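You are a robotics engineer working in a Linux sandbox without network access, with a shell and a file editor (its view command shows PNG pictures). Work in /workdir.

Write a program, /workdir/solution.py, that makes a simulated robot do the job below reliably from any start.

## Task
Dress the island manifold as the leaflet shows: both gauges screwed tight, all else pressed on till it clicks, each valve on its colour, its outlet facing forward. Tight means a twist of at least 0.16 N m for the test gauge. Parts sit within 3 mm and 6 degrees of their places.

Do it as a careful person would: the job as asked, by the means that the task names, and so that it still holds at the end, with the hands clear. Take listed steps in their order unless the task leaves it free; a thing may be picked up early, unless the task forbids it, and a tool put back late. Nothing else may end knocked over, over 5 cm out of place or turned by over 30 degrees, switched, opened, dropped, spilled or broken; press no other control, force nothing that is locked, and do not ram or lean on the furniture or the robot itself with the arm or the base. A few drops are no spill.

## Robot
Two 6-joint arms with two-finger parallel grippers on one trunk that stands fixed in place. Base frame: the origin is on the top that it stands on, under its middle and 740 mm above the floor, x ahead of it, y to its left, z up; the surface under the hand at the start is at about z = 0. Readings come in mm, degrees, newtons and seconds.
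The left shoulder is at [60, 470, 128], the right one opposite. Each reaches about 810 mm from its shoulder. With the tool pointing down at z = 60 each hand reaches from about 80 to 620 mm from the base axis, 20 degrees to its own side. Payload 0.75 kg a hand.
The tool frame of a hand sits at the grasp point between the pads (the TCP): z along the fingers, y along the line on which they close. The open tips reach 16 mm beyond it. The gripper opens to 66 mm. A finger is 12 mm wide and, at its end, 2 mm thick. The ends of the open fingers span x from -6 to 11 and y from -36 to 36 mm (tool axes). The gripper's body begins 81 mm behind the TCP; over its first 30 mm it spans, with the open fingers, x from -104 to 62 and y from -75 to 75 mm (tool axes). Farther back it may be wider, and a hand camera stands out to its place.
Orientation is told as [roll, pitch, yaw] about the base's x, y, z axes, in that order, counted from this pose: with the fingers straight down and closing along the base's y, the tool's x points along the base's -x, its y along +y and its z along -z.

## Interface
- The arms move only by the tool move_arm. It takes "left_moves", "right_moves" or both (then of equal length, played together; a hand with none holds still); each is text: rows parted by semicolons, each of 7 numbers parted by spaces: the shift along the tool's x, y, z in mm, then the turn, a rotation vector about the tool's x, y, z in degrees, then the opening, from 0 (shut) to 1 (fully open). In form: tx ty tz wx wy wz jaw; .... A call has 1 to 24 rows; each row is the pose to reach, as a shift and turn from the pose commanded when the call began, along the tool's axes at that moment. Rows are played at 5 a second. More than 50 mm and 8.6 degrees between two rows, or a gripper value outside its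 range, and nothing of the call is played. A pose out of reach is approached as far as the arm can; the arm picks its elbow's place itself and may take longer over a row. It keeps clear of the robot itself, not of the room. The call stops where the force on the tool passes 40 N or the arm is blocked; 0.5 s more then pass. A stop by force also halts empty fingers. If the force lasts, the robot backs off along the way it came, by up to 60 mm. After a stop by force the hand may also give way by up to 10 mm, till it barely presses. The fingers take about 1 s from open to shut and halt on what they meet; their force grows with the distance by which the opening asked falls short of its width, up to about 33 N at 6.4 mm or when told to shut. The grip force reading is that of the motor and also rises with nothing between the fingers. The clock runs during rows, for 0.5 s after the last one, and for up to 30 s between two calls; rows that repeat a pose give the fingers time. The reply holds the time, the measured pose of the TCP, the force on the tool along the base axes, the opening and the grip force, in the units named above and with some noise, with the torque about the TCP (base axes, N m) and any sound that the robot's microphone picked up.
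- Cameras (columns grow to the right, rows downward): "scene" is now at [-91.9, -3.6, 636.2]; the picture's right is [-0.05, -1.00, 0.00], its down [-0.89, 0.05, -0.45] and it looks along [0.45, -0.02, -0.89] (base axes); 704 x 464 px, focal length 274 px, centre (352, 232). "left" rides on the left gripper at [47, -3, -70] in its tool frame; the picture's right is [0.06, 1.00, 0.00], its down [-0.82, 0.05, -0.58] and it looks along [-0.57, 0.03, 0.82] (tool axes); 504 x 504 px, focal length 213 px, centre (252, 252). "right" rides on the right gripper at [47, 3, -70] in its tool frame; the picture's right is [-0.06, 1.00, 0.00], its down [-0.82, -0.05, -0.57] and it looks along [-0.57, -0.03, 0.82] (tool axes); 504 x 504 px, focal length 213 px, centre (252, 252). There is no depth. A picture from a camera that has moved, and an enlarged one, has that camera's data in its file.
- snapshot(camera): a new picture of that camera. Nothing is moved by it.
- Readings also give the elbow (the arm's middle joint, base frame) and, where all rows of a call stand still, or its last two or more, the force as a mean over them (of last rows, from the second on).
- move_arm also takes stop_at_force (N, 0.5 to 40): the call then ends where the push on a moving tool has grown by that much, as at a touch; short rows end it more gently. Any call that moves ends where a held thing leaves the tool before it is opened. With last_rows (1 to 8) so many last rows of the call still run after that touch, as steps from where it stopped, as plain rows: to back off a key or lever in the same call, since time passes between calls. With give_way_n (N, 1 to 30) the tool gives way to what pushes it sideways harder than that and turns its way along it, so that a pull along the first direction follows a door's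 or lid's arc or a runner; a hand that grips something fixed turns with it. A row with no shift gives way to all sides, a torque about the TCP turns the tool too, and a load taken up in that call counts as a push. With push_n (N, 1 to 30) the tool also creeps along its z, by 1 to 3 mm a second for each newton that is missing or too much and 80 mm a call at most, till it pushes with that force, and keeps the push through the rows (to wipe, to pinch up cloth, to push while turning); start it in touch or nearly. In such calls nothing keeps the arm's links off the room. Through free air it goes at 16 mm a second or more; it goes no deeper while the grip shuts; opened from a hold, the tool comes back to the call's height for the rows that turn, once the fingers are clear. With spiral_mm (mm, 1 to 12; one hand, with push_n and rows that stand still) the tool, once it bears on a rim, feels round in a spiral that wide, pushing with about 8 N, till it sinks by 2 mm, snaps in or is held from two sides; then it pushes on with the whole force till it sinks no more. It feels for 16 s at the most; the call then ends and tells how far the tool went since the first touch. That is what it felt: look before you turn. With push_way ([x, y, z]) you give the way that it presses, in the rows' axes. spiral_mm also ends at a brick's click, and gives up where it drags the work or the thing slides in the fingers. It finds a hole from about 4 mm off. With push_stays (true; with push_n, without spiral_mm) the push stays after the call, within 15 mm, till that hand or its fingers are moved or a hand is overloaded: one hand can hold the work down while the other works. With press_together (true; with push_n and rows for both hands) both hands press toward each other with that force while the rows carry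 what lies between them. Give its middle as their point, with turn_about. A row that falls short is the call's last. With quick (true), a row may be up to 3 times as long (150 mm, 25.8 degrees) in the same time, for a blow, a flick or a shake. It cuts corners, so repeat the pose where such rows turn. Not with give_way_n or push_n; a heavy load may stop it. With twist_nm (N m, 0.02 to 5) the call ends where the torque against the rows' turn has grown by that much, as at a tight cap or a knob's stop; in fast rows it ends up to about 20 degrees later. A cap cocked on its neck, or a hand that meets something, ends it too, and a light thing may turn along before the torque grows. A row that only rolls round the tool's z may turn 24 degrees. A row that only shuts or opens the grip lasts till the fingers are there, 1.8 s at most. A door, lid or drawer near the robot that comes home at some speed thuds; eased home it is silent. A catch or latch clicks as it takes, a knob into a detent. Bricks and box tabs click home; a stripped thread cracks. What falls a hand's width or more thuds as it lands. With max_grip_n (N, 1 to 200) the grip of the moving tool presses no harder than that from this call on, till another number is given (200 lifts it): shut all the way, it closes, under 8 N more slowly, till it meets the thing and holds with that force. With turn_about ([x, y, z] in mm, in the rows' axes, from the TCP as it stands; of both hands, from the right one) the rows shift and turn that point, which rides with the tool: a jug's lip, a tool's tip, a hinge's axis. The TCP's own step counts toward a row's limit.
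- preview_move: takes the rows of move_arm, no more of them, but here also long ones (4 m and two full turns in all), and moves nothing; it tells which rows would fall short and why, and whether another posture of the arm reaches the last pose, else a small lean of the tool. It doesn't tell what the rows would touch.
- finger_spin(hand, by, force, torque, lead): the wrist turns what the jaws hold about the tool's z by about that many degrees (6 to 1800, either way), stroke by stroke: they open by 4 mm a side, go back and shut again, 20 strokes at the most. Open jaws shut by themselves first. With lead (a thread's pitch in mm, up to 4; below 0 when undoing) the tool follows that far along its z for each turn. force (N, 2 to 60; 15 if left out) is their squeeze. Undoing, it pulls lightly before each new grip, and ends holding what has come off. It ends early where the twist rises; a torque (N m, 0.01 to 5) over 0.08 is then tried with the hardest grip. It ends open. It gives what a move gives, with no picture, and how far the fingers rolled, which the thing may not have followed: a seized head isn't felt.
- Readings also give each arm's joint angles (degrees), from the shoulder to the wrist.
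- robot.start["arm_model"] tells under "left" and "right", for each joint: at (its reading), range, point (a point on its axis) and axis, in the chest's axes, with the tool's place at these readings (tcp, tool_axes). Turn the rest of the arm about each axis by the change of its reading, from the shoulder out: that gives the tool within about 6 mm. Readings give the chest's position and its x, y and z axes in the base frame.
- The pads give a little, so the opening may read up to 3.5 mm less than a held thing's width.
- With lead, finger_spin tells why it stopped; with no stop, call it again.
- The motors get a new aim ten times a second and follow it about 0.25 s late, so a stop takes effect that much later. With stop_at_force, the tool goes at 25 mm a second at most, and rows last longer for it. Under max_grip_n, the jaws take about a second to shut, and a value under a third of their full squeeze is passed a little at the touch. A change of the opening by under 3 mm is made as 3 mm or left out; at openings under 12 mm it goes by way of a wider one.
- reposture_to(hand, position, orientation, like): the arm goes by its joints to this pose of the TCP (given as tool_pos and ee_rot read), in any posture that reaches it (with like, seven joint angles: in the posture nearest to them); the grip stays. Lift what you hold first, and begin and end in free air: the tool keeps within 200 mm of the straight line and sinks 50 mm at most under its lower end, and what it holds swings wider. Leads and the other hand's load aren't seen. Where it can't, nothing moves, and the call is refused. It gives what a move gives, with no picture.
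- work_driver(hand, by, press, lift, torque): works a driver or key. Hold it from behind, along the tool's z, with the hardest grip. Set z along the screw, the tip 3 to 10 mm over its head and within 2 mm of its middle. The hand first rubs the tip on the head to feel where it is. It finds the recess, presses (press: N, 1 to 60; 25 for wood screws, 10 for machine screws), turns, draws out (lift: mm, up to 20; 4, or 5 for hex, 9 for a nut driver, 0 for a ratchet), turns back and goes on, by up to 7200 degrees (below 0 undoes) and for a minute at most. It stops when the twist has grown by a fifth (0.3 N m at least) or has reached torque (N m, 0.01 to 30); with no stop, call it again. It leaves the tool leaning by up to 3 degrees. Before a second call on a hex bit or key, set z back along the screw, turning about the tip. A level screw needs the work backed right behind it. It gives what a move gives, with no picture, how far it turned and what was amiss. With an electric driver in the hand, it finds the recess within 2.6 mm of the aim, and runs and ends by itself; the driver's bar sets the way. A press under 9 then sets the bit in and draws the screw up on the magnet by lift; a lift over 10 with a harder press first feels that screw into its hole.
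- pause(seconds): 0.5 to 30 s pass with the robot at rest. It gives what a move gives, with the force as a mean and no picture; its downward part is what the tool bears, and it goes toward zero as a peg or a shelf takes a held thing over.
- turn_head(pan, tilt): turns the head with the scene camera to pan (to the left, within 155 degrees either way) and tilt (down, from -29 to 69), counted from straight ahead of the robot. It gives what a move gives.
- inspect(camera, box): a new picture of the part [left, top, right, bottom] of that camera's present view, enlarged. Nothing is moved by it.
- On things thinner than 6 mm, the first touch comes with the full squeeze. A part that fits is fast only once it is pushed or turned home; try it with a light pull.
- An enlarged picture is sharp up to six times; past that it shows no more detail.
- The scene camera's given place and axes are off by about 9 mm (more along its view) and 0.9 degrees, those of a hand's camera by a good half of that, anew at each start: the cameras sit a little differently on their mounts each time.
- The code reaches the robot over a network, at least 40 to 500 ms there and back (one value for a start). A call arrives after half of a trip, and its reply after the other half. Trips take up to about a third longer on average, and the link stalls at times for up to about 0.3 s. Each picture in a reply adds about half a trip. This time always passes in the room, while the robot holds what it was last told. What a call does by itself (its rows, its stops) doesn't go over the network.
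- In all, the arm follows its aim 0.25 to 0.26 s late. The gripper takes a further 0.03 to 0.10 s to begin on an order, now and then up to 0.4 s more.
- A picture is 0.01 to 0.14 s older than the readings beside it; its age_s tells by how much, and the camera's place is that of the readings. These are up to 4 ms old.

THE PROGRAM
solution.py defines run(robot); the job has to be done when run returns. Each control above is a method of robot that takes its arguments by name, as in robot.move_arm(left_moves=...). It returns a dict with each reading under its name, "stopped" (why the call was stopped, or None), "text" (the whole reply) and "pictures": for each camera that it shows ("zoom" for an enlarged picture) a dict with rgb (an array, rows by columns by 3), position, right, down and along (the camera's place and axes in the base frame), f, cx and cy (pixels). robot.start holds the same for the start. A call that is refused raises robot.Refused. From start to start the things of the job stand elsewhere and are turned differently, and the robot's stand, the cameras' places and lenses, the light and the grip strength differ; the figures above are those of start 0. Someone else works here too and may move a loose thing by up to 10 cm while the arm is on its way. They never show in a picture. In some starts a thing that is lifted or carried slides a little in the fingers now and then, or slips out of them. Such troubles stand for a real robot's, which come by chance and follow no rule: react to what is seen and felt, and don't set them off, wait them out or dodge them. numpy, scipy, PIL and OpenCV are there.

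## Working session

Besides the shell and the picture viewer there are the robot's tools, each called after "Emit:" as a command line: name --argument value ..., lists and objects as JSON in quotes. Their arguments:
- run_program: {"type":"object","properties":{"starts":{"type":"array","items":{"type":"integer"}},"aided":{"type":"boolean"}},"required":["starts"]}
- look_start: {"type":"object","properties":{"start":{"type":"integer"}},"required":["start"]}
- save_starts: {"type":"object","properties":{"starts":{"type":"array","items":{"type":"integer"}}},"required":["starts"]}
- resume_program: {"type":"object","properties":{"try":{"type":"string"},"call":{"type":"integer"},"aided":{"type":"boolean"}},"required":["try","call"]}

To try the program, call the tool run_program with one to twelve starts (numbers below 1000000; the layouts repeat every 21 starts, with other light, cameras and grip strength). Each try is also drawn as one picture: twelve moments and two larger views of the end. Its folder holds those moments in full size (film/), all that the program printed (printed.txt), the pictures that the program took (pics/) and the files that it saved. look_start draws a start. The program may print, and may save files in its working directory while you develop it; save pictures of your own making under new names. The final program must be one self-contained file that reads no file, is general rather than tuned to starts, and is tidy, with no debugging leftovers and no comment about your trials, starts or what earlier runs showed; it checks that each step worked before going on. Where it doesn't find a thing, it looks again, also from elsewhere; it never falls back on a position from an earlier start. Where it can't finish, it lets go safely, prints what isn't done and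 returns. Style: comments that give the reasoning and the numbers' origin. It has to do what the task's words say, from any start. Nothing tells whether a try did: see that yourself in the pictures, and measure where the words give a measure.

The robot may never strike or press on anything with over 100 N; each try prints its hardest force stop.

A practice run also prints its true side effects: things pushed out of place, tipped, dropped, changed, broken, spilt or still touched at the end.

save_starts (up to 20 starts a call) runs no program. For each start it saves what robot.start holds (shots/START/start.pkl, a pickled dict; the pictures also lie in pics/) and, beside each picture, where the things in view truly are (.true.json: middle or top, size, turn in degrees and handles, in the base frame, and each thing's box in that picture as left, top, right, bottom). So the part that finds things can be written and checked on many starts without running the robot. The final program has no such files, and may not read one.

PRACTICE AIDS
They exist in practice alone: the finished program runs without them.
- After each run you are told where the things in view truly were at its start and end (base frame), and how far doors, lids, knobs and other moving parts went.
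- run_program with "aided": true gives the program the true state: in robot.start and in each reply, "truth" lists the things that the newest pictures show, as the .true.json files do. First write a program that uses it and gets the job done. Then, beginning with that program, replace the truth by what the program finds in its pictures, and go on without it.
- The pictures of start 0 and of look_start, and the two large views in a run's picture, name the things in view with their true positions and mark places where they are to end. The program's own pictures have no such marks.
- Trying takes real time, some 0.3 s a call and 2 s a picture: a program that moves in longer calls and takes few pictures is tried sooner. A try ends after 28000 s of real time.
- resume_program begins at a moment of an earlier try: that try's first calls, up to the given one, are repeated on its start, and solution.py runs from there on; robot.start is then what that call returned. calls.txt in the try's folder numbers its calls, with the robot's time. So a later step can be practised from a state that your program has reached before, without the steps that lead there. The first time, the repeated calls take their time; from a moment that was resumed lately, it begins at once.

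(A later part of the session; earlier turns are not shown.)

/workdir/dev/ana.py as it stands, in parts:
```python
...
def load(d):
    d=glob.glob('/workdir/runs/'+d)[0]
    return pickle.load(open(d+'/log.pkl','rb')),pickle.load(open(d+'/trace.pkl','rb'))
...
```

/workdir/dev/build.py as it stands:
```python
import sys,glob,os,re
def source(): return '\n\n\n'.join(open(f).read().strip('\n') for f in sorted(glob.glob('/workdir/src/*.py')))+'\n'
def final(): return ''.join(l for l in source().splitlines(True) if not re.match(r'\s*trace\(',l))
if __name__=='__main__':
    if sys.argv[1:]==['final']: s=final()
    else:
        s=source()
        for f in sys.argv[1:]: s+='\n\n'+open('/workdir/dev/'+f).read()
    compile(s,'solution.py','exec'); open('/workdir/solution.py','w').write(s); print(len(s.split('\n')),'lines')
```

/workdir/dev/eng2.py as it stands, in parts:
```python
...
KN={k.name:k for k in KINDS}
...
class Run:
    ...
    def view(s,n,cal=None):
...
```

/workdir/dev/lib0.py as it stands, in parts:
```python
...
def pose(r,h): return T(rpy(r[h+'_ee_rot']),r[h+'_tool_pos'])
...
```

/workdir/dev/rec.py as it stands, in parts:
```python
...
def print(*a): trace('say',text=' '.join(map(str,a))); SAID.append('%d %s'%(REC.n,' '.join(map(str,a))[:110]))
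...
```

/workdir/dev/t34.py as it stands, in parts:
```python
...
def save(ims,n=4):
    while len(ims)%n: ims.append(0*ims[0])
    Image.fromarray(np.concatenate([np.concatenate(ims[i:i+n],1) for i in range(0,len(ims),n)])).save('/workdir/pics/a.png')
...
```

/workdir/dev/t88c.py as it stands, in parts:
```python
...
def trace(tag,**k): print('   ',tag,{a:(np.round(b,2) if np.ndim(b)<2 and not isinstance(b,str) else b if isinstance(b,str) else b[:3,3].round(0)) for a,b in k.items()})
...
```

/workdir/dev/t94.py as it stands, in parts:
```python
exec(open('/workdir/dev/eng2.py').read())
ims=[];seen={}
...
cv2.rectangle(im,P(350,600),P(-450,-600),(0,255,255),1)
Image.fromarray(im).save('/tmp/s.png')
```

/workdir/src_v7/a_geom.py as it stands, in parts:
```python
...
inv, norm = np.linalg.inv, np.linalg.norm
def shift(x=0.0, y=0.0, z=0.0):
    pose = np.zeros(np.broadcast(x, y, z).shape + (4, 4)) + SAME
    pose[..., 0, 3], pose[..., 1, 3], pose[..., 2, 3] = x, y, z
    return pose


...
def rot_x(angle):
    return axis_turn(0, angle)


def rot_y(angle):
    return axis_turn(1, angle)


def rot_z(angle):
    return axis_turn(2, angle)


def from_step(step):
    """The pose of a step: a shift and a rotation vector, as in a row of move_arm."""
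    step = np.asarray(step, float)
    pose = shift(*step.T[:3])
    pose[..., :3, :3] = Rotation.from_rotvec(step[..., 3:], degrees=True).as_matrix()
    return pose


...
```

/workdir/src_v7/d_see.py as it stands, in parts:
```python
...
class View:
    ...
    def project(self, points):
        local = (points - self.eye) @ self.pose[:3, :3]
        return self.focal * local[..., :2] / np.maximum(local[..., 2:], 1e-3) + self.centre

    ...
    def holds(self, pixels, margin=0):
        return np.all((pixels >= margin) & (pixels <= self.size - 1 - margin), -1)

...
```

View /workdir/runs/040_start111/film.png

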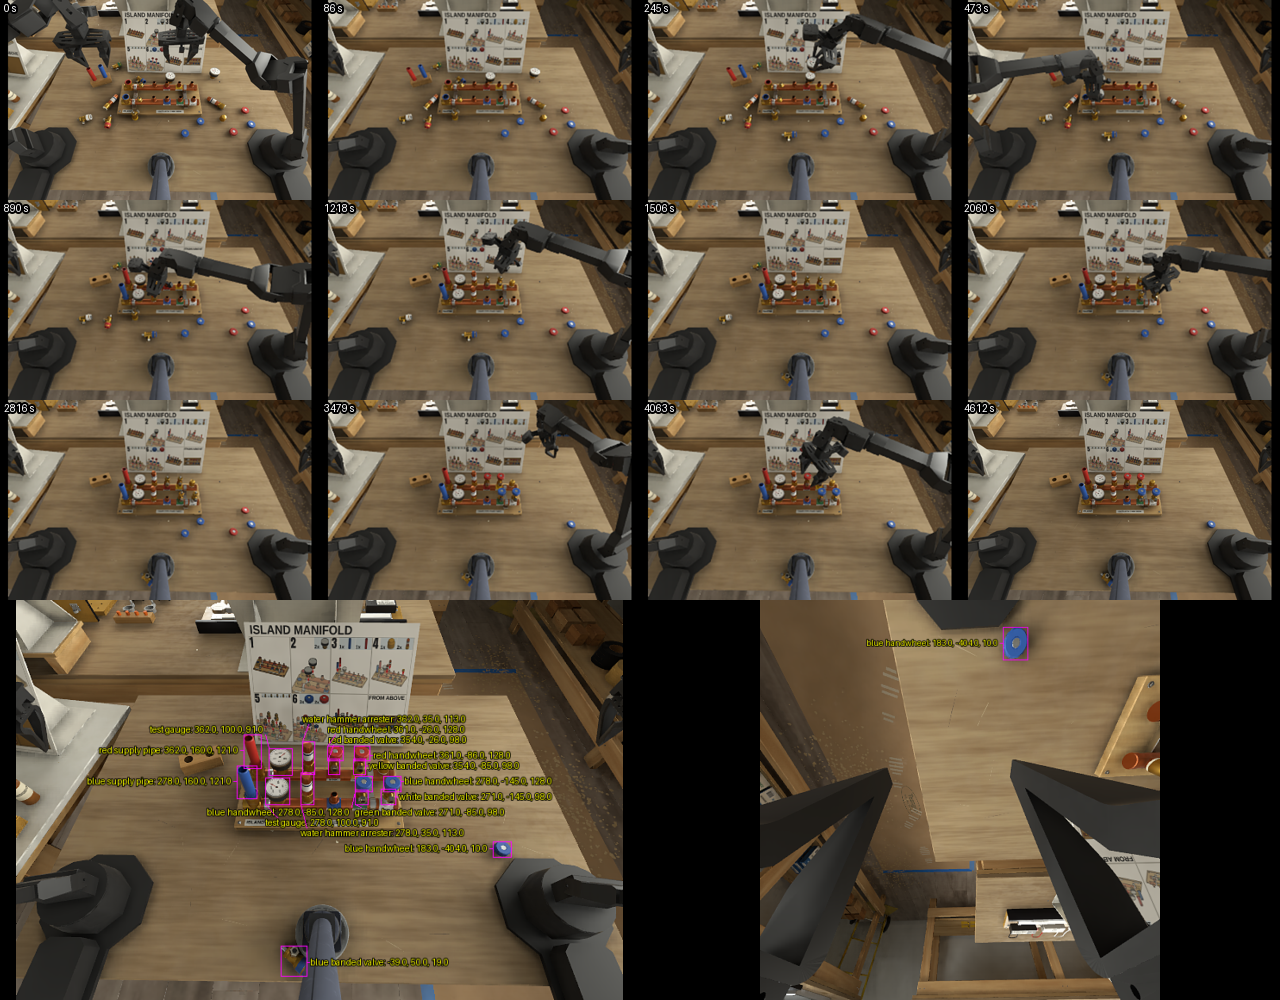

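```bash
cd /workdir/dev; python3 ana.py 040_start111 576 704 | cut -c1-230 | grep -v "^[0-9]* head\|^[0-9]* sight"; python3 - <<'EOF'
import pickle
L=pickle.load(open('/workdir/runs/040_start111/log.pkl','rb'))
for e in L[575:720]:
    h=[l for l in e.get('text','').split('\n') if 'heard' in l or 'stopped' in l]
    if h: print(e['n'],e['name'],e['stack'][-3:],h)
EOF
```

```text
576 held kind=yellow valve share=0.71 count=48 grip=[-19.1, -0.1, 45.5] before=[-19.8, -0.0, 46.5] tool=[144.4, 227.0, 97.0]
576 do what=fit_part kind=yellow valve place=[139.9, 224.9, 31.8]
581 held kind=yellow valve share=0.84 count=118 grip=[-19.8, 0.6, 45.7] before=[-19.1, -0.1, 45.5] tool=[361.4, -88.3, 165.1]
581 hover miss=[-0.5, 1.0, 24.0, 1.6, -1.0, -0.5]
583 settle count=0 miss=[-0.3, 0.2, -1.9] tolerance=0.45 trim=[-0.2, 0.3, 0.0, 0.2, 0.0, -0.2] turn=[0.2, -0.3, -0.0]
585 held kind=yellow valve share=0.73 count=92 grip=[-20.0, 0.6, 45.3] before=[-19.8, 0.6, 45.7] tool=[360.4, -88.5, 139.2]
585 hover miss=[0.1, -0.1, -1.5, -0.2, -0.8, -0.5]
588 held kind=yellow valve share=0.81 count=88 grip=[-20.2, 0.4, 45.7] before=[-20.0, 0.6, 45.3] tool=[360.3, -88.6, 130.4]
588 entered miss=[0.2, 0.5, -5.5, -0.4, -0.6, -0.0] force=[5.5, -13.6, 2.0] push=0
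589 press push=6 miss=[-0.5, -0.2, 11.7] force=[6.5, -14.8, 6.6] clicks=0 stopped=None
590 press push=10 miss=[-0.6, 0.1, 8.1] force=[6.7, -12.3, 6.0] clicks=0 stopped=None
591 press push=14 miss=[-0.9, 0.6, 6.1] force=[-1.7, 7.6, 4.1] clicks=0 stopped=None
592 press push=18 miss=[-0.9, 0.7, 6.0] force=[3.3, -6.4, 13.7] clicks=0 stopped=None
593 press push=22 miss=[-0.8, 0.8, 5.6] force=[-2.2, 4.7, 12.4] clicks=0 stopped=None
594 press push=26 miss=[-0.6, 0.9, 5.3] force=[5.5, -9.2, 18.3] clicks=0 stopped=None
595 press push=30 miss=[-0.5, 1.0, 5.3] force=[-0.1, 5.2, 16.4] clicks=0 stopped=None
596 press push=34 miss=[-0.5, 1.2, 5.1] force=[4.0, -7.0, 21.8] clicks=0 stopped=None
597 press push=38 miss=[-0.4, 1.5, 3.2] force=[8.2, -13.9, 27.2] clicks=0 stopped=None
598 press push=42 miss=[-0.2, 1.7, 3.0] force=[-0.3, 6.1, 22.9] clicks=0 stopped=None
599 press push=46 miss=[-0.2, 1.9, 2.9] force=[0.0, 5.3, 25.7] clicks=0 stopped=None
600 press push=50 miss=[-0.3, 2.0, 2.8] force=[0.8, 1.8, 31.9] clicks=0 stopped=None
601 press push=54 miss=[-1.3, 2.8, -3.0] force=[2.9, -0.6, 31.2] clicks=1 stopped=None
602 press push=58 miss=[-1.3, 2.9, -3.0] force=[-2.7, 13.7, 28.9] clicks=1 stopped=None
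607 seated kind=yellow valve share=0.54 count=59 miss=[0.8, -0.3, 3.4, 0.6, 1.3, -0.8] votes=0.82
607 do what=press_on_top kind=yellow valve place=[366.9, -90.6, 101.2]
614 seated kind=yellow valve share=0.78 count=231 miss=[-0.0, 0.2, 0.4, 0.1, 2.0, -1.8] votes=1.15
616 settle count=0 miss=[0.3, -0.3, -0.3] tolerance=0.7 trim=[0.0, 0.1, 0.0, -0.1, 0.3, 0.0] turn=[-0.1, 0.0, -0.1]
618 press push=6 miss=[-0.0, -0.1, -0.0] force=[-3.3, -4.8, 7.4] clicks=0 stopped=None
619 press push=10 miss=[-0.0, -0.1, -0.1] force=[-3.6, -5.2, 8.8] clicks=0 stopped=None
620 press push=14 miss=[0.1, -0.1, -0.1] force=[3.7, 6.2, 18.0] clicks=0 stopped=None
621 press push=18 miss=[0.1, -0.1, -0.1] force=[4.3, 5.0, 19.5] clicks=0 stopped=None
622 press push=22 miss=[0.1, -0.1, -0.1] force=[0.8, 0.5, 19.0] clicks=0 stopped=None
623 press push=26 miss=[0.2, -0.1, -0.2] force=[4.6, 5.6, 26.5] clicks=0 stopped=None
624 press push=30 miss=[0.2, -0.1, -0.2] force=[3.7, 3.1, 27.9] clicks=0 stopped=None
625 press push=34 miss=[0.3, -0.2, -0.2] force=[-0.3, -0.1, 26.5] clicks=0 stopped=None
626 press push=38 miss=[0.3, -0.2, -0.2] force=[1.6, 1.9, 30.2] clicks=0 stopped=None
627 press push=42 miss=[0.3, -0.2, -0.3] force=[3.9, 5.4, 36.8] clicks=0 stopped=None
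628 press push=46 miss=[0.3, -0.2, -0.3] force=[4.1, 5.6, 37.6] clicks=0 stopped=None
629 press push=50 miss=[0.3, -0.3, -0.0] force=[1.9, 1.8, 4.2] clicks=0 stopped=stopped in row 3 (right hand): the force on the tool passed its limit at 41 N (the readings are from after the stop); the commanded pose is now the me
633 seated kind=yellow valve share=0.8 count=253 miss=[-0.1, 0.2, -0.2, -0.3, 0.5, -1.9] votes=1.18
633 do what=press_on_top kind=yellow valve place=[366.9, -90.6, 97.8]
637 seated kind=yellow valve share=0.83 count=257 miss=[0.3, 0.1, 0.4, -0.2, 0.7, -1.6] votes=1.06
639 settle count=0 miss=[-0.2, 0.3, -1.1] tolerance=0.7 trim=[0.1, 0.2, -0.0, -0.1, 0.2, -0.2] turn=[0.1, 0.2, -0.2]
641 press push=6 miss=[-0.8, 0.6, 0.0] force=[2.7, 3.7, 11.8] clicks=0 stopped=None
642 press push=10 miss=[-0.9, 0.6, -0.1] force=[5.1, 7.1, 15.5] clicks=0 stopped=None
643 press push=14 miss=[-0.9, 0.6, -0.1] force=[4.6, 6.5, 19.0] clicks=0 stopped=None
644 press push=18 miss=[-0.9, 0.6, -0.1] force=[2.9, 4.2, 18.1] clicks=0 stopped=None
645 press push=22 miss=[-0.9, 0.6, -0.2] force=[1.8, 1.6, 20.0] clicks=0 stopped=None
646 press push=26 miss=[-0.8, 0.6, -0.2] force=[3.5, 4.4, 25.3] clicks=0 stopped=None
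647 press push=30 miss=[-0.8, 0.5, -0.2] force=[3.1, 4.3, 25.6] clicks=0 stopped=None
648 press push=34 miss=[-0.9, 0.5, -0.2] force=[0.5, 0.2, 27.2] clicks=0 stopped=None
649 press push=38 miss=[-1.0, 0.4, -0.2] force=[-0.8, -2.3, 27.8] clicks=0 stopped=None
650 press push=42 miss=[-1.3, 0.1, -0.2] force=[-4.4, -4.6, 27.9] clicks=0 stopped=None
651 press push=46 miss=[-1.3, 0.2, 0.0] force=[1.7, 3.0, 4.8] clicks=0 stopped=stopped in row 3 (right hand): the force on the tool passed its limit at 40 N (the readings are from after the stop); the commanded pose is now the mea
655 seated kind=yellow valve share=0.77 count=247 miss=[0.7, 0.1, 1.0, 0.2, 0.8, -1.8] votes=1.17
655 do what=press_on_top kind=yellow valve place=[366.9, -90.6, 98.8]
659 seated kind=yellow valve share=0.74 count=225 miss=[-0.2, 0.2, -0.4, 0.1, 0.8, -1.7] votes=1.23
661 settle count=0 miss=[0.7, -0.2, 2.9] tolerance=0.7 trim=[-0.0, 0.1, -0.3, 0.1, 0.4, 0.1] turn=[-0.2, 0.1, 0.0]
662 settle count=1 miss=[0.0, 0.7, -0.4] tolerance=0.7 trim=[0.0, 0.2, -0.1, 0.1, 0.2, 0.1] turn=[-0.0, 0.2, 0.0]
663 settle count=2 miss=[0.2, -0.4, -1.8] tolerance=0.7 trim=[0.1, 0.1, 0.0, -0.0, 0.2, 0.1] turn=[0.2, -0.2, 0.1]
665 press push=6 miss=[-0.6, -0.2, -1.6] force=[-3.4, -4.7, 4.0] clicks=0 stopped=None
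666 press push=10 miss=[-0.6, -0.3, -1.7] force=[-4.6, -5.8, 6.9] clicks=0 stopped=None
667 press push=14 miss=[-0.5, -0.3, -1.7] force=[6.7, 7.8, 16.6] clicks=0 stopped=None
668 press push=18 miss=[-0.5, -0.3, -1.8] force=[-0.1, -1.1, 16.2] clicks=0 stopped=None
669 press push=22 miss=[-0.5, -0.4, -1.8] force=[-0.3, -1.7, 17.7] clicks=0 stopped=None
670 press push=26 miss=[-0.5, -0.3, -1.8] force=[-1.8, -2.1, 20.7] clicks=0 stopped=None
671 press push=30 miss=[-0.5, -0.3, -1.8] force=[4.2, 5.2, 27.7] clicks=0 stopped=None
672 press push=34 miss=[-0.5, -0.3, -1.8] force=[8.5, 9.6, 33.3] clicks=0 stopped=None
673 press push=38 miss=[-0.6, -0.4, -1.8] force=[-0.7, -0.4, 29.3] clicks=0 stopped=None
674 press push=42 miss=[-0.6, -0.5, -1.9] force=[-2.4, -3.5, 30.5] clicks=0 stopped=None
675 press push=46 miss=[-0.6, -0.4, -1.7] force=[4.2, 4.9, 2.4] clicks=0 stopped=stopped in row 3 (right hand): the force on the tool passed its limit at 41 N (the readings are from after the stop); the commanded pose is now the m
679 seated kind=yellow valve share=0.78 count=242 miss=[-0.5, 0.3, -0.9, 0.3, 0.5, -1.8] votes=1.26
679 do what=press_on_top kind=yellow valve place=[366.9, -90.6, 97.8]
683 seated kind=yellow valve share=0.82 count=260 miss=[-0.1, 0.2, -0.6, 0.1, -0.2, -2.0] votes=1.44
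685 settle count=0 miss=[0.3, 0.3, 1.8] tolerance=0.7 trim=[0.1, -0.1, -0.6, 0.1, 0.6, 0.2] turn=[0.2, 0.1, 0.4]
687 press push=6 miss=[-0.5, 0.3, 1.9] force=[2.1, 0.8, 4.5] clicks=0 stopped=None
688 press push=10 miss=[-0.5, 0.4, -2.2] force=[1.7, 2.1, 5.3] clicks=0 stopped=None
689 press push=14 miss=[-0.7, 0.1, -3.0] force=[-0.2, 0.5, 6.7] clicks=0 stopped=None
690 press push=18 miss=[-0.7, 0.1, -3.1] force=[1.7, 1.8, 11.1] clicks=0 stopped=None
691 press push=22 miss=[-0.7, 0.1, -3.1] force=[-3.0, -4.5, 11.4] clicks=0 stopped=None
692 press push=26 miss=[-0.7, 0.1, -3.1] force=[5.8, 6.4, 19.8] clicks=0 stopped=None
693 press push=30 miss=[-0.7, 0.1, -3.1] force=[-1.0, -1.9, 18.2] clicks=0 stopped=None
694 press push=34 miss=[-0.7, 0.1, -3.1] force=[-3.4, -4.6, 19.0] clicks=0 stopped=None
695 press push=38 miss=[-0.7, 0.1, -3.2] force=[2.5, 2.1, 26.0] clicks=0 stopped=None
696 press push=42 miss=[-0.7, 0.1, -3.2] force=[-0.9, -1.4, 26.3] clicks=0 stopped=None
697 press push=46 miss=[-0.7, 0.1, -3.2] force=[3.6, 3.4, 30.9] clicks=0 stopped=None
698 press push=50 miss=[-0.7, 0.2, -3.2] force=[1.3, 1.3, 33.2] clicks=0 stopped=None
699 press push=54 miss=[-0.7, 0.1, -3.2] force=[-4.5, -7.4, 29.8] clicks=0 stopped=None
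700 press push=58 miss=[-0.8, 0.1, -3.0] force=[4.5, 4.2, 2.7] clicks=0 stopped=stopped in row 3 (right hand): the force on the tool passed its limit at 42 N (the readings are from after the stop); the commanded pose is now the me
704 seated kind=yellow valve share=0.78 count=241 miss=[-0.6, 0.3, -1.1, 0.2, 0.0, -2.0] votes=1.44
704 do what=take kind=blue valve place=[139.6, 50.9, 12.5]
601 move_arm ['press', 'advance', 'send'] ['heard: snap']
629 move_arm ['press', 'advance', 'send'] ['stopped in row 3 (right hand): the force on the tool passed its limit at 41 N (the readings are from after the stop); the commanded pose is now the measured one']
651 move_arm ['press', 'advance', 'send'] ['stopped in row 3 (right hand): the force on the tool passed its limit at 40 N (the readings are from after the stop); the commanded pose is now the measured one']
675 move_arm ['press', 'advance', 'send'] ['stopped in row 3 (right hand): the force on the tool passed its limit at 41 N (the readings are from after the stop); the commanded pose is now the measured one']
700 move_arm ['press', 'advance', 'send'] ['stopped in row 3 (right hand): the force on the tool passed its limit at 42 N (the readings are from after the stop); the commanded pose is now the measured one']
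717 move_arm ['travel', 'follow', 'send'] ['heard: thud', 'stopped in row 10 (left hand): the held thing left the tool; the commanded pose is now the measured one']
```

```bash
cd /workdir; cat src/f_arm.py; cat src/e_body.py | sed -n 60,128p
```

```text
# --------------------------------------------------------------------------------------------------
# An arm. It is steered in true poses: its readings and commands are off by the joints' offsets, which
# are measured on the manifold, and its commands also have to make up for sag and friction.
# --------------------------------------------------------------------------------------------------

# All four are measured from the difference between commanded and read joint angles.
SAG_PER_M = np.array([0, 1.6, 1.8, 6, 2, 0])                # degrees per metre of the hand's lever
ELBOW_SAG_PER_M = 1.8                                       # the same, for the elbow's lever about the shoulder
FRICTION = np.array([0.1, 0.55, 0.47, 0.1, 0.25, 0.15])     # degrees by which a moving joint trails
STIFFNESS = np.array([5, 6.5, 6.5, 1.5, 1.35, 1])           # N m per degree
ROW_MM, ROW_DEGREES, ROWS = 45, 8, 24                       # just inside the limits of move_arm
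# Shares of a last approach, row by row. A joint that arrives fast ends anywhere within its friction; one that creeps in
# ends at the same edge of it each time.
CREEP = np.array([0, 0.5, 0.75, 0.87, 0.93, 0.97, 1, 1])


def levers(shoulder, joints, link, point):
    """The shift of a link's point for each joint's turn, in metres per radian."""
    nudged = joints[..., None, :] + 0.01 * np.r_[np.zeros((1, 6)), np.eye(6)]
    places = (arm_links(shoulder, nudged)[link] @ shift(*point))[..., :3, 3]
    return (places[..., 1:, :] - places[..., :1, :]) / np.radians(10)


def row_text(steps, jaw):
    return ";".join(" ".join(f"{value:.3f}" for value in (*step, jaw)) for step in steps)


class Arm:
    def __init__(self, robot, name):
        self.robot, self.name, self.shoulder = robot, name, shift(*SHOULDERS[name])
        self.side = np.sign(SHOULDERS[name][1])
        self.offsets, self.trim, self.way, self.jaw, self.clicks = np.zeros(6), np.zeros(6), np.ones(6), 1.0, 0
        self.note(robot.start)
        # Rows count from the robot's last command, so that is kept here too; age is how many calls ago it was last sure.
        self.command, self.age = self.read, np.inf
        self.mount = self.given_mount = inv(self.read) @ camera_pose(robot.start["pictures"][name])
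        self.sums = 0.01 * np.eye(6, 7)                     # for learn_camera; 0.01 is (0.2 mm of noise / 2 mm to expect) squared

    def note(self, reply):
        roll, pitch, yaw = reply[f"{self.name}_ee_rot"]
        self.read = shift(*reply[f"{self.name}_tool_pos"]) @ rot_z(yaw) @ rot_y(pitch) @ rot_x(roll) @ rot_y(180)
        self.gap, self.force, self.stopped = reply[f"{self.name}_finger_gap"], reply[f"{self.name}_force"], reply.get("stopped")
        self.clicks += any(line.startswith("heard") and "snap" in line for line in reply.get("text", "").splitlines())

    def joints_at(self, tool):
        return arm_joints(self.shoulder, tool)

    def tool_at(self, joints):
        return arm_links(self.shoulder, joints)[2]

    @property
    def joints(self):
        return self.joints_at(self.read) + self.offsets

    @property
    def tool(self):
        return self.tool_at(self.joints)

    def learn_camera(self, picture):
        """A camera's given place is off the tool's fresh reading by two fixed steps, in the tool's axes and in the base's."""
        terms = np.c_[self.read[:3, :3], np.eye(3)]
        self.sums += terms.T @ np.c_[terms, (camera_pose(picture) - self.read @ self.given_mount)[:3, 3]]

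    def read_joints(self, picture):
        """What the joints read when the picture was taken: an arm may have crept on since its last move."""
        in_tool, in_base = np.linalg.solve(self.sums[:, :6], self.sums[:, 6]).reshape(2, 3)
        return self.joints_at(shift(*-in_base) @ camera_pose(picture) @ inv(shift(*in_tool) @ self.given_mount))

    def aim(self, joints):
        """The joint angles to command so that the arm comes to the given ones."""
        sag = (SAG_PER_M * levers(self.shoulder, joints, 2, (0, 0, -100))[..., 2]
               + ELBOW_SAG_PER_M * levers(self.shoulder, joints, 0, UPPER_ARM)[..., 2])
        return joints - self.offsets + sag + self.trim

    def send(self, poses, **options):
        """Play commanded poses as rows. False if the robot stopped them."""
        for first in range(0, len(poses), ROWS):
            rows = poses[first:first + ROWS]
            moves = {f"{self.name}_moves": row_text(to_step(inv(self.command) @ rows), self.jaw)}
            reply = self.robot.move_arm(**moves, **options)
            self.note(reply)
            self.command, self.age = rows[-1], self.age + 1
            if self.stopped or "out of reach" in reply["text"]:
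                self.command, self.age = self.tool_at(self.aim(self.joints)), np.inf
                self.stopped = self.stopped or "out of reach"
                return False
        return True

    def insist(self, went):
        if not went:
            raise Trouble(f"the {self.name} arm was stopped: {self.stopped}")

    def sync(self):
        """The robot's command is known only roughly after a stop, and drifts over many calls: set it anew, in free air."""
        if self.age > 20:
            goal = self.tool_at(self.aim(self.joints))
            angles = Rotation.from_matrix((goal @ rot_y(180))[:3, :3]).as_euler("xyz", degrees=True)
            swing, lean, bend, twist, pitch, roll = self.joints_at(goal).tolist()
            like = [-self.side * swing, lean, 0, bend, -self.side * twist, pitch, -self.side * roll]
            with contextlib.suppress(self.robot.Refused):
                self.note(self.robot.reposture_to(hand=self.name, position=goal[:3, 3].tolist(), orientation=angles.tolist(),
                                                  like=like))
                self.command, self.age = goal, 0

    def rows_along(self, aims, step):
        """Rows that lead from the present command through the aims, straight in joint angles."""
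        corners = np.r_[[self.joints_at(self.command)], aims]
        fine = np.concatenate([corners[:1]] + [np.linspace(a, b, 13)[1:] for a, b in zip(corners, corners[1:])])
        poses = self.tool_at(fine)
        hops = to_step(inv(poses[:-1]) @ poses[1:])
        effort = np.r_[0, np.cumsum(np.maximum(norm(hops[:, :3], axis=1) / step, norm(hops[:, 3:], axis=1) / ROW_DEGREES) + 1e-6)]
        stops = np.linspace(0, effort[-1], int(effort[-1]) + 2)[1:]
        return self.tool_at(np.stack([np.interp(stops, effort, angles) for angles in fine.T], -1))

    def follow(self, path, step=ROW_MM, way=None):
        """Go through true joint angles. Each joint is aimed ahead by its friction, in its last direction or in way."""
        path = np.atleast_2d(path)
        check_reach(path)
        if way is None:
            way = np.clip(np.diff(np.r_[[self.joints], path], axis=0) / FRICTION, -1, 1)
        rows = self.rows_along(self.aim(path) + FRICTION * way, step)
        return self.send(np.r_[rows, rows[-1:]])

    def line(self, goal):
        """Joint angles along the straight line to a true pose."""
        step = to_step(inv(self.tool) @ goal)
        count = int(max(norm(step[:3]) / 20, norm(step[3:]) / 5)) + 1
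        return self.joints_at(self.tool @ from_step(np.arange(1, count + 1)[:, None] / count * step))

    def slide(self, goal, step=15):
        """Go straight toward a true pose, as far as the arm reaches that way."""
        path = self.line(goal)
        path = path[np.minimum.accumulate(joint_room(path)) > -5]
        if len(path):
            self.insist(self.follow(path, step))

    def creep_to(self, joints):
        """A joint sticks within its friction, so all are backed off and come in anew from the same side."""
        check_reach(joints)
        back, there = self.aim(joints) + np.array([-(FRICTION + 0.25), FRICTION]) * self.way
        self.insist(self.send(np.r_[self.rows_along([back], 20), self.tool_at(back + CREEP[:, None] * (there - back))]))

    def settle(self, goal, direction, tolerance, point=SAME):
        """Bring the tool's point to its place at goal, ready to go on in direction without a sideways lurch."""
        joints, behind = self.joints_at(np.array([goal, shift(*(-6 * direction)) @ goal]))
        self.way = np.where(np.abs(joints - behind) > 0.05, np.sign(joints - behind), self.way)
        if not self.trim.any():                             # the first miss is the largest: have it where it touches nothing
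            self.creep_to(behind)
            self.trim = np.clip(behind - self.joints, -2.5, 2.5)
        for count in range(4):
            if count:                                       # a part of each miss is chance, so only a part is made up for
                self.trim = np.clip(self.trim + 0.6 * (joints - self.joints), -2.5, 2.5)
            self.creep_to(joints)
            miss = ((self.tool - goal) @ point)[:3, 3]
            trace("settle", count=count, miss=miss, tolerance=tolerance, trim=self.trim, turn=to_step(inv(goal) @ self.tool)[3:])
            if norm(np.cross(miss, direction)) < tolerance and abs(miss @ direction) < 2:
                break

    def advance(self, goal, step, push=0.0):
        """Go on from a settled pose. To push down, each joint is aimed ahead by as much as that force bends it."""
        joints = self.joints_at(goal)
        check_reach(joints)
        bend = levers(self.shoulder, joints, 2, PAD[:3, 3]) @ (-push * Z) / STIFFNESS
        rows = self.rows_along([self.aim(joints) + FRICTION * self.way + bend], step)
        return self.send(np.r_[rows, rows[-1:]])

    def roll(self, angle, step, sink=0.0, **options):
        """Roll the wrist alone, and go along the tool's z by sink. Returns how far it rolled, and whether a twist stopped it."""
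        count = int(np.ceil(abs(angle) / step))
        shares, command, before = np.arange(1, count + 1) / count, self.command, self.joints[5]
        went = self.send(command @ shift(z=sink * shares) @ rot_z(angle * shares), **options)
        rolled = self.joints[5] - before
        if not went and "torque" in self.stopped:
            # A stop makes the measured pose the command, which would let the hand sag: give it back what held it up.
            self.command = self.read
            self.send(np.array([command @ shift(z=sink * rolled / angle) @ rot_z(rolled)] * 2))
            return rolled, True
        self.insist(went)
        return rolled, False

    def set_jaw(self, gap, **options):
        self.jaw = float(np.clip(gap / FULL_GAP, 0, 1))
        self.send(np.array([self.command] * 2), **options)
        shape.prism(SAME, low, z0, z1, OTHER, high)
    return shape.box(SAME, (-26, 26), sorted((0, side * 33)), (-76, -56), OTHER).done()         # its slide


def boxes_shape(*boxes):
    shape = Shape(20)
    for box in boxes:
        shape.box(SAME, *box, OTHER)
    return shape.done()


FINGER_SHAPES = {side: finger_shape(side) for side in (-1, 1)}
LINK_BOXES = ([((-32, 32), (-50, 50), (0, 330)), ((0, 90), (-50, 50), (270, 330))],
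              [((0, 330), (-45, 45), (-35, 35))], GRIPPER_BOXES)
LINK_SHAPES = [boxes_shape(*boxes) for boxes in LINK_BOXES]
# What stands still on the bench: each arm's plate, turret and motor box, and the camera's mast on its foot.
MAST = shift(z=60) @ rot_y(-15)
STAND_SOLIDS = [Solid(shift(z=-100), 0, 100, 2000), Solid(SAME, 0, 65, 47), Solid(SAME, 65, 140, 38), Solid(MAST, 0, 600, 20)] + [
    solid for x, y, _ in SHOULDERS.values() for solid in (
        Solid(shift(x, y), 0, 22, 104), Solid(shift(x, y), 0, 175, 68), box_solid(shift(x, y), (-200, 0), (-55, 55), (0, 70)))]
# The robot refuses to bring a hand closer to its own turret than this, as measured by the readings at which it halts.
KEEP_OUT = [Solid(shift(x, y), 0, top, radius) for x, y, _ in SHOULDERS.values() for top, radius in ((90, 116), (165, 72))]
STAND = Shape(20).turned(SAME, (48, 0), OTHER, (48, 65), OTHER, (38, 65), OTHER, (38, 140))
STAND.turned(MAST, (18, 0), OTHER, (18, 480))
for x, y, _ in SHOULDERS.values():
    STAND.turned(shift(x, y), (104, 0), OTHER, (104, 22), OTHER, (68, 22), OTHER, (68, 175), OTHER, (0, 175))
STAND.done()


def box_balls(box, pitch):
    """Balls (x, y, z, radius) that fill a box out to its edges."""
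    radius = min(high - low for low, high in box) / 2
    middles = grid(*[np.linspace(low + radius, high - radius, int(np.ceil((high - low - 2 * radius) / pitch)) + 1)
                     for low, high in box])
    return np.c_[middles, np.full(len(middles), 1.3 * radius)]


# The arm's links and the gripper's body keep 3 mm more distance than the fingers, whose place is known best.
SPARE = [0, 0, 0, 3]
FOREARM_BALLS = np.array([(x, 0, 0, 42) for x in range(0, 301, 60)]) + SPARE
GRIPPER_BALLS = np.concatenate([box_balls(box, 30) for box in GRIPPER_BOXES]) + SPARE
FINGER_POINTS = np.array([(x, y, z, 0) for z in (16, 11, 5, -3, -12, -23, -34, -45, -56, -66)
                          for x in np.linspace(*(np.interp(z, FINGER[:, 0], FINGER[:, i]) for i in (1, 2)), 3)
                          for y in (0, np.interp(z, FINGER[:, 0], FINGER[:, 3]) + 7 * (z < -50))])


def gripper_balls(gap):
    """In tool axes, for one opening or for each of many."""
    finger = FINGER_POINTS + np.multiply.outer(gap, [(0, 0.5, 0, 0)])
    body = np.broadcast_to(GRIPPER_BALLS, np.shape(gap) + GRIPPER_BALLS.shape)
    return np.concatenate([finger, finger * (1, -1, 1, 1), body], -2)


def carry_balls(pose, balls):
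    middles = carry(pose, balls[..., :3])
    return np.concatenate([middles, np.broadcast_to(balls[..., 3:], middles.shape[:-1] + (1,))], -1)


def finger_things(tool, gap):
    return [(shape, tool @ shift(y=side * gap / 2)) for side, shape in FINGER_SHAPES.items()]


def gripper_solids(tool, gap):
    """The gripper as an obstacle to the other hand; each finger is a stair of boxes."""
    solids = [box_solid(tool, *box) for box in GRIPPER_BOXES]
    for back, front in itertools.pairwise((-76, -40, -26, -12, 2, 16)):
        x0, x1, thick = (np.interp(back, FINGER[:, 0], FINGER[:, i]) for i in (1, 2, 3))
        solids += [box_solid(tool, (x0, x1), side * (gap / 2 + np.array([0, thick])), (back, front)) for side in (-1, 1)]
    return solids
```

```bash
cd /workdir/dev; export OMP_NUM_THREADS=1 OPENBLAS_NUM_THREADS=1; python3 ana.py 040_start111 704 782 | cut -c1-200 | grep -v "^[0-9]* head\|^[0-9]* sight\|settle\|trouble"; cat > t95.py <<'EOF'
exec(open('/workdir/dev/eng2.py').read())
R=Run('040_start111')
P=np.array([-39.,50,19])
ims=[]
for t in R.views:
    if 717<=t['n']<=782:
        v=R.view(t['n']); u=v.project(P)
        if (P-v.eye)@v.pose[:3,2]>0 and v.holds(u,-30):
            im=v.rgb.copy(); cv2.circle(im,tuple(u.astype(int).tolist()),45,(0,255,255),1)
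            im=cv2.resize(im,None,fx=464/im.shape[0],fy=464/im.shape[0]); cv2.putText(im,str(t['n']),(5,20),0,.6,(255,255,0),2); ims.append(im)
print(len(ims))
S=Image.new('RGB',(1700,940)); x=y=0
for im in ims:
    if x+im.shape[1]>1700: x=0;y+=470
    S.paste(Image.fromarray(im),(x,y)); x+=im.shape[1]+4
S.save('/tmp/s.png')
EOF
python3 t95.py
```

```text
704 seated kind=yellow valve share=0.78 count=241 miss=[-0.6, 0.3, -1.1, 0.2, 0.0, -2.0] votes=1.44
704 do what=take kind=blue valve place=[139.6, 50.9, 12.5]
709 other kind=blue handwheel ev=0.87 shows=836.73 place=[143.1, -106.1, 9.5]
709 other kind=blue handwheel ev=0.64 shows=743.76 place=[199.2, -181.4, 9.5]
709 locate kind=blue valve ev=0.82 shows=1643.18 share=0.86 count=217 pose=[138.4, 20.2, 14.1] before=[139.7, 19.1, 14.1]
712 reached miss=[-1.2, -0.0, -2.6, -0.1, -0.1, 0.2] force=[1.9, -2.5, 4.2]
713 other kind=blue handwheel ev=0.58 shows=771.65 place=[143.1, -106.1, 9.5]
713 locate kind=blue valve ev=0.78 shows=1643.18 share=0.86 count=274 pose=[138.7, 20.4, 14.1] before=[138.4, 20.2, 14.1]
716 held kind=blue valve share=0.87 count=260 grip=[-9.0, -0.2, 7.4] before=[-8.5, 0.0, 5.2] tool=[138.0, 27.6, 63.0]
716 do what=hand_over kind=blue valve place=[138.4, 52.2, 12.5]
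717 say text=front blue valve: the left arm was stopped: stopped in row 10 (left hand): the held thing left the tool; the commanded pose is now the measured one
  File "solution.py", line 2579, in attempt
    step(world, *arguments)
    ~~~~^^^^^^^^^^^^^^^^^^^
  File "solution.py", line 2689, in next_move
    def next_move(world,seat): trace('move',seat=seat.name,state=state(world)); _next(world,seat)
                                                                                ~~~~~^^^^^^^^^^^^
  File "solution.py", line 2546, in next_move
    bring_on(world, held, seat)
    ~~~~~~~~^^^^^^^^^^^^^^^^^^^
  File "solution.py", line 2484, in bring_on
    hand_over(world, part, pick, pose)
    ~~~~~~~~~^^^^^^^^^^^^^^^^^^^^^^^^^
  File "solution.py", line 2693, in g
    trace('do',what=name,kind=part.kind.name,place=part.place,args=[dict(x._asdict(),arm=x.arm.name) if isinstance(x,Pick) else getattr(x,'name',x) for x in a]); return f(world,part,*a)
                                                                                                                                                                         ~^^^^^^^^^^^^^^^
  File "solution.py", line 2144, in hand_over
    world.travel(giver, giver.joints_at(pose @ inv(part.grip)))
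    ~~~~~~~~~~~~^^^^^^^^^^^^^^^^^^^^^^^^^^^^^^^^^^^^^^^^^^^^^^^
  File "solution.py", line 1221, in travel
    arm.insist(arm.follow(corner, CARRY_MM if self.load(arm) else ROW_MM))
    ~~~~~~~~~~^^^^^^^^^^^^^^^^^^^^^^^^^^^^^^^^^^^^^^^^^^^^^^^^^^^^^^^^^^^^
  File "solution.py", line 914, in insist
    raise Trouble(f"the {self.name} arm was stopped: {self.stopped}")
<run_path>.Trouble: the left arm was stopped: stopped in row 10 (left hand): the held thing left the tool; the commanded pose is now the measured one

722 block old=[0.33, 48.0] new=[0.33, 48.0] pose=[443.8, 322.1, 0.0] before=[443.3, 321.9, 0.0]
779 stray kind=blue valve spot=[186.5, -181.9, 24.0] share=0.33 count=110 colour=0.57 pose=[196.6, -178.1, 27.8] views=5
782 seated kind=blue valve share=0.15 count=38 miss=[-0.2, -0.3, -4.2, -0.2, -1.4, -26.9] votes=-0.93
782 say text=front blue valve: no blue valve is in sight
  File "solution.py", line 2579, in attempt
    step(world, *arguments)
    ~~~~^^^^^^^^^^^^^^^^^^^
  File "solution.py", line 2689, in next_move
    def next_move(world,seat): trace('move',seat=seat.name,state=state(world)); _next(world,seat)
                                                                                ~~~~~^^^^^^^^^^^^
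  File "solution.py", line 2558, in next_move
    raise Trouble(f"no {seat.kind.name} is in sight")
<run_path>.Trouble: no blue valve is in sight

8
```

View /tmp/s.png

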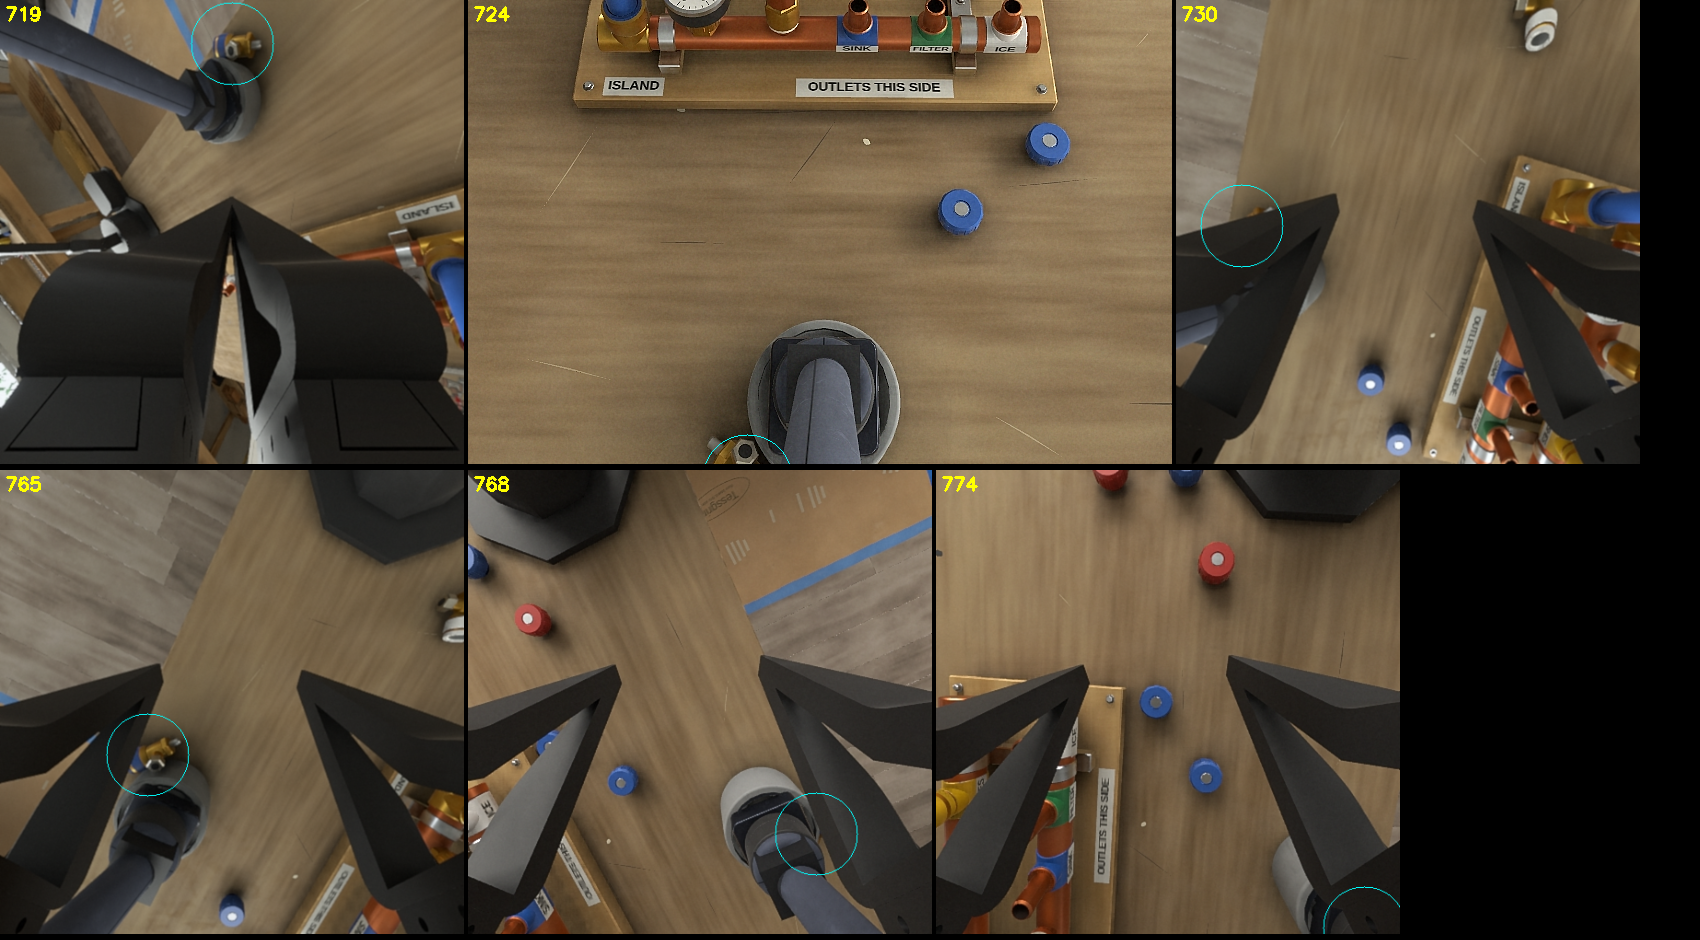

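```bash
cd /workdir/dev; export OMP_NUM_THREADS=1; cat > t96.py <<'EOF'
import glob,pickle,numpy as np
n=0;runs=0
for d in sorted(glob.glob('/workdir/runs/0[234]*_start*')):
    if d.split('/')[-1][:3] not in ('028','029','030','032','034','035','039','040'): continue
    try: T=pickle.load(open(d+'/trace.pkl','rb')); L=pickle.load(open(d+'/log.pkl','rb'))
    except Exception as e: continue
    runs+=1
    for e in L:
        if 'left the tool' in (e.get('stopped') or ''):
            arm='left' if '(left' in e['stopped'] else 'right'
            p=np.array(e[arm+'_tool_pos'])
            last=[t for t in T if t['tag']=='do' and t['n']<e['n']][-1]
            nxt=[t for t in T if t['tag']=='do' and t['n']>=e['n'] and t['kind']==last['kind']]
            q=nxt[0]['place'] if nxt else np.full(3,np.nan)
            print(d.split('/')[-1],last['what'],last['kind'],p.round().astype(int).tolist(),'->',np.round(q).tolist(),'%.0f'%np.linalg.norm((q-p)[:2]),nxt[0]['n']-e['n'] if nxt else '')
            n+=1
print(n,runs)
EOF
python3 t96.py; cat mkres.py
```

```text
028_start21 take arrester [452, -195, 61] -> [461.0, -200.0, 12.0] 11 3
028_start21 take yellow valve [181, 301, 67] -> [185.0, 309.0, 12.0] 9 3
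028_start32 hand_over green valve [394, 306, 166] -> [276.0, -33.0, 98.0] 358 43
028_start35 take arrester [248, 534, 67] -> [213.0, 519.0, 12.0] 38 10
028_start35 take yellow valve [460, 519, 67] -> [454.0, 514.0, 12.0] 8 3
030_start58 hand_over blue valve [276, 196, 106] -> [224.0, 209.0, 12.0] 53 2
032_start50 take gauge [127, -238, 92] -> [131.0, -235.0, 25.0] 5 10
032_start50 take arrester [458, -215, 59] -> [456.0, -195.0, 12.0] 20 11
032_start51 set_down gauge [264, -198, 121] -> [284.0, -233.0, 25.0] 40 2
032_start51 fit_part gauge [246, 71, 177] -> [527.0, -377.0, 25.0] 529 10
032_start51 take green valve [136, 163, 65] -> [147.0, 177.0, 12.0] 18 2
032_start55 take cap [425, -236, 67] -> [425.0, -240.0, 15.0] 3 2
032_start55 take white valve [217, 553, 70] -> [228.0, 542.0, 12.0] 16 2
032_start63 hand_over blue valve [573, 390, 104] -> [557.0, 532.0, 12.0] 143 2
034_start65 take gauge [90, 100, 90] -> [90.0, 100.0, 25.0] 0 2
034_start65 take yellow valve [143, -43, 63] -> [161.0, -46.0, 12.0] 18 2
034_start67 take white valve [146, 258, 67] -> [132.0, 279.0, 12.0] 25 2
034_start68 hand_over yellow valve [200, 187, 159] -> [246.0, 270.0, 12.0] 95 2
034_start71 take gauge [355, -329, 90] -> [243.0, -334.0, 25.0] 112 10
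035_start87 set_down gauge [344, -340, 147] -> [376.0, -258.0, 25.0] 88 2
040_start109 take yellow valve [224, 469, 63] -> [190.0, 483.0, 12.0] 36 2
040_start109 take yellow valve [219, 468, 60] -> [199.0, 477.0, 12.0] 23 2
040_start111 take yellow valve [224, 137, 95] -> [209.0, 114.0, 32.0] 27 13
040_start111 hand_over blue valve [141, 104, 240] -> [nan, nan, nan] nan 
24 86
import sys,ana,base64,zlib,pickle
L,T=ana.load(sys.argv[1]); n=int(sys.argv[2])
t=[t for t in T if t['tag']=='move' and t['n']<=n][-1]
print('resume at call',t['n'],t['seat'])
s='RESUME=%r\n'%base64.b64encode(zlib.compress(pickle.dumps(t['state']))).decode()
if len(sys.argv)>3: s+='def dress(w):\n    for seat in SEATS[%d:][:%s]: fill(w,seat)\n'%([n for n in range(17) if ['back gauge','front gauge','back red pipe','front blue pipe','back cap','back arrester','front arrester','back red valve','back yellow valve','front blue valve','front green valve','front white valve','back red handwheel on the red valve','back red handwheel on the yellow valve','front blue handwheel on the blue valve','front blue handwheel on the green valve','front blue handwheel on the white valve'][n]==t['seat']][0],sys.argv[3])
open('res.py','w').write(s)
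```

```bash
cd /workdir/dev; export OMP_NUM_THREADS=1; cat > t97.py <<'EOF'
exec(open('/workdir/dev/eng2.py').read())
import collections
H=collections.defaultdict(list); poses=collections.Counter()
for d in sorted(glob.glob('/workdir/runs/040_start*')):
    T=pickle.load(open(d+'/trace.pkl','rb')); L=pickle.load(open(d+'/log.pkl','rb'))
    dos=[t for t in T if t['tag']=='do']
    for a,b in zip(dos,dos[1:]):
        if a['what']=='hand_over':
            k=KN[a['kind']]; poses[tuple((a['args'][1]@k.middle)[:3,3].round().astype(int).tolist())]+=1
        if a['what'] in('hand_over','fit_part','set_down'):
            zs=[]
            for e,prev in zip(L[a['n']:b['n']],[None]+L[a['n']:b['n']]):
                if e['name'] in('snapshot','inspect'): break
                if e['name']=='move_arm':
                    key=[k for k in e['args'] if k.endswith('_moves')][0]; arm=key[:-6]
                    rows=np.array([[float(x) for x in r.split()] for r in e['args'][key].split(';')])
                    if rows[0,6]>0.05: continue
                    r,p,y=e[arm+'_ee_rot']; end=shift(*e[arm+'_tool_pos'])@rot_z(y)@rot_y(p)@rot_x(r)@rot_y(180)
                    st=from_step(rows[:,:6]); zs+=list((end@inv(st[-1])@st)[:,2,3])
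            if zs: H[a['what']].append((max(zs),np.mean(zs),len(zs)))
for k,v in H.items():
    v=np.array(v); print(k,len(v),'max z pct',np.percentile(v[:,0],[10,50,90,100]).round(),'mean z',np.percentile(v[:,1],[10,50,90]).round(),'rows',np.percentile(v[:,2],[10,50,90,100]))
print(poses.most_common())
EOF
python3 t97.py
```

```text
set_down 28 max z pct [ 95. 199. 233. 250.] mean z [ 85. 147. 161.] rows [12.7 28.5 36.6 42. ]
fit_part 192 max z pct [161. 195. 231. 332.] mean z [133. 166. 206.] rows [15.  20.  28.9 70. ]
hand_over 71 max z pct [152. 233. 284. 310.] mean z [118. 184. 203.] rows [17. 31. 39. 46.]
[((230, 0, 200), 14), ((230, 70, 200), 13), ((230, -70, 130), 12), ((150, -70, 130), 6), ((150, -70, 200), 5), ((150, 70, 200), 5), ((150, 70, 130), 5), ((230, -70, 200), 4), ((150, 0, 130), 3), ((230, 0, 130), 2), ((150, 0, 200), 2)]
```

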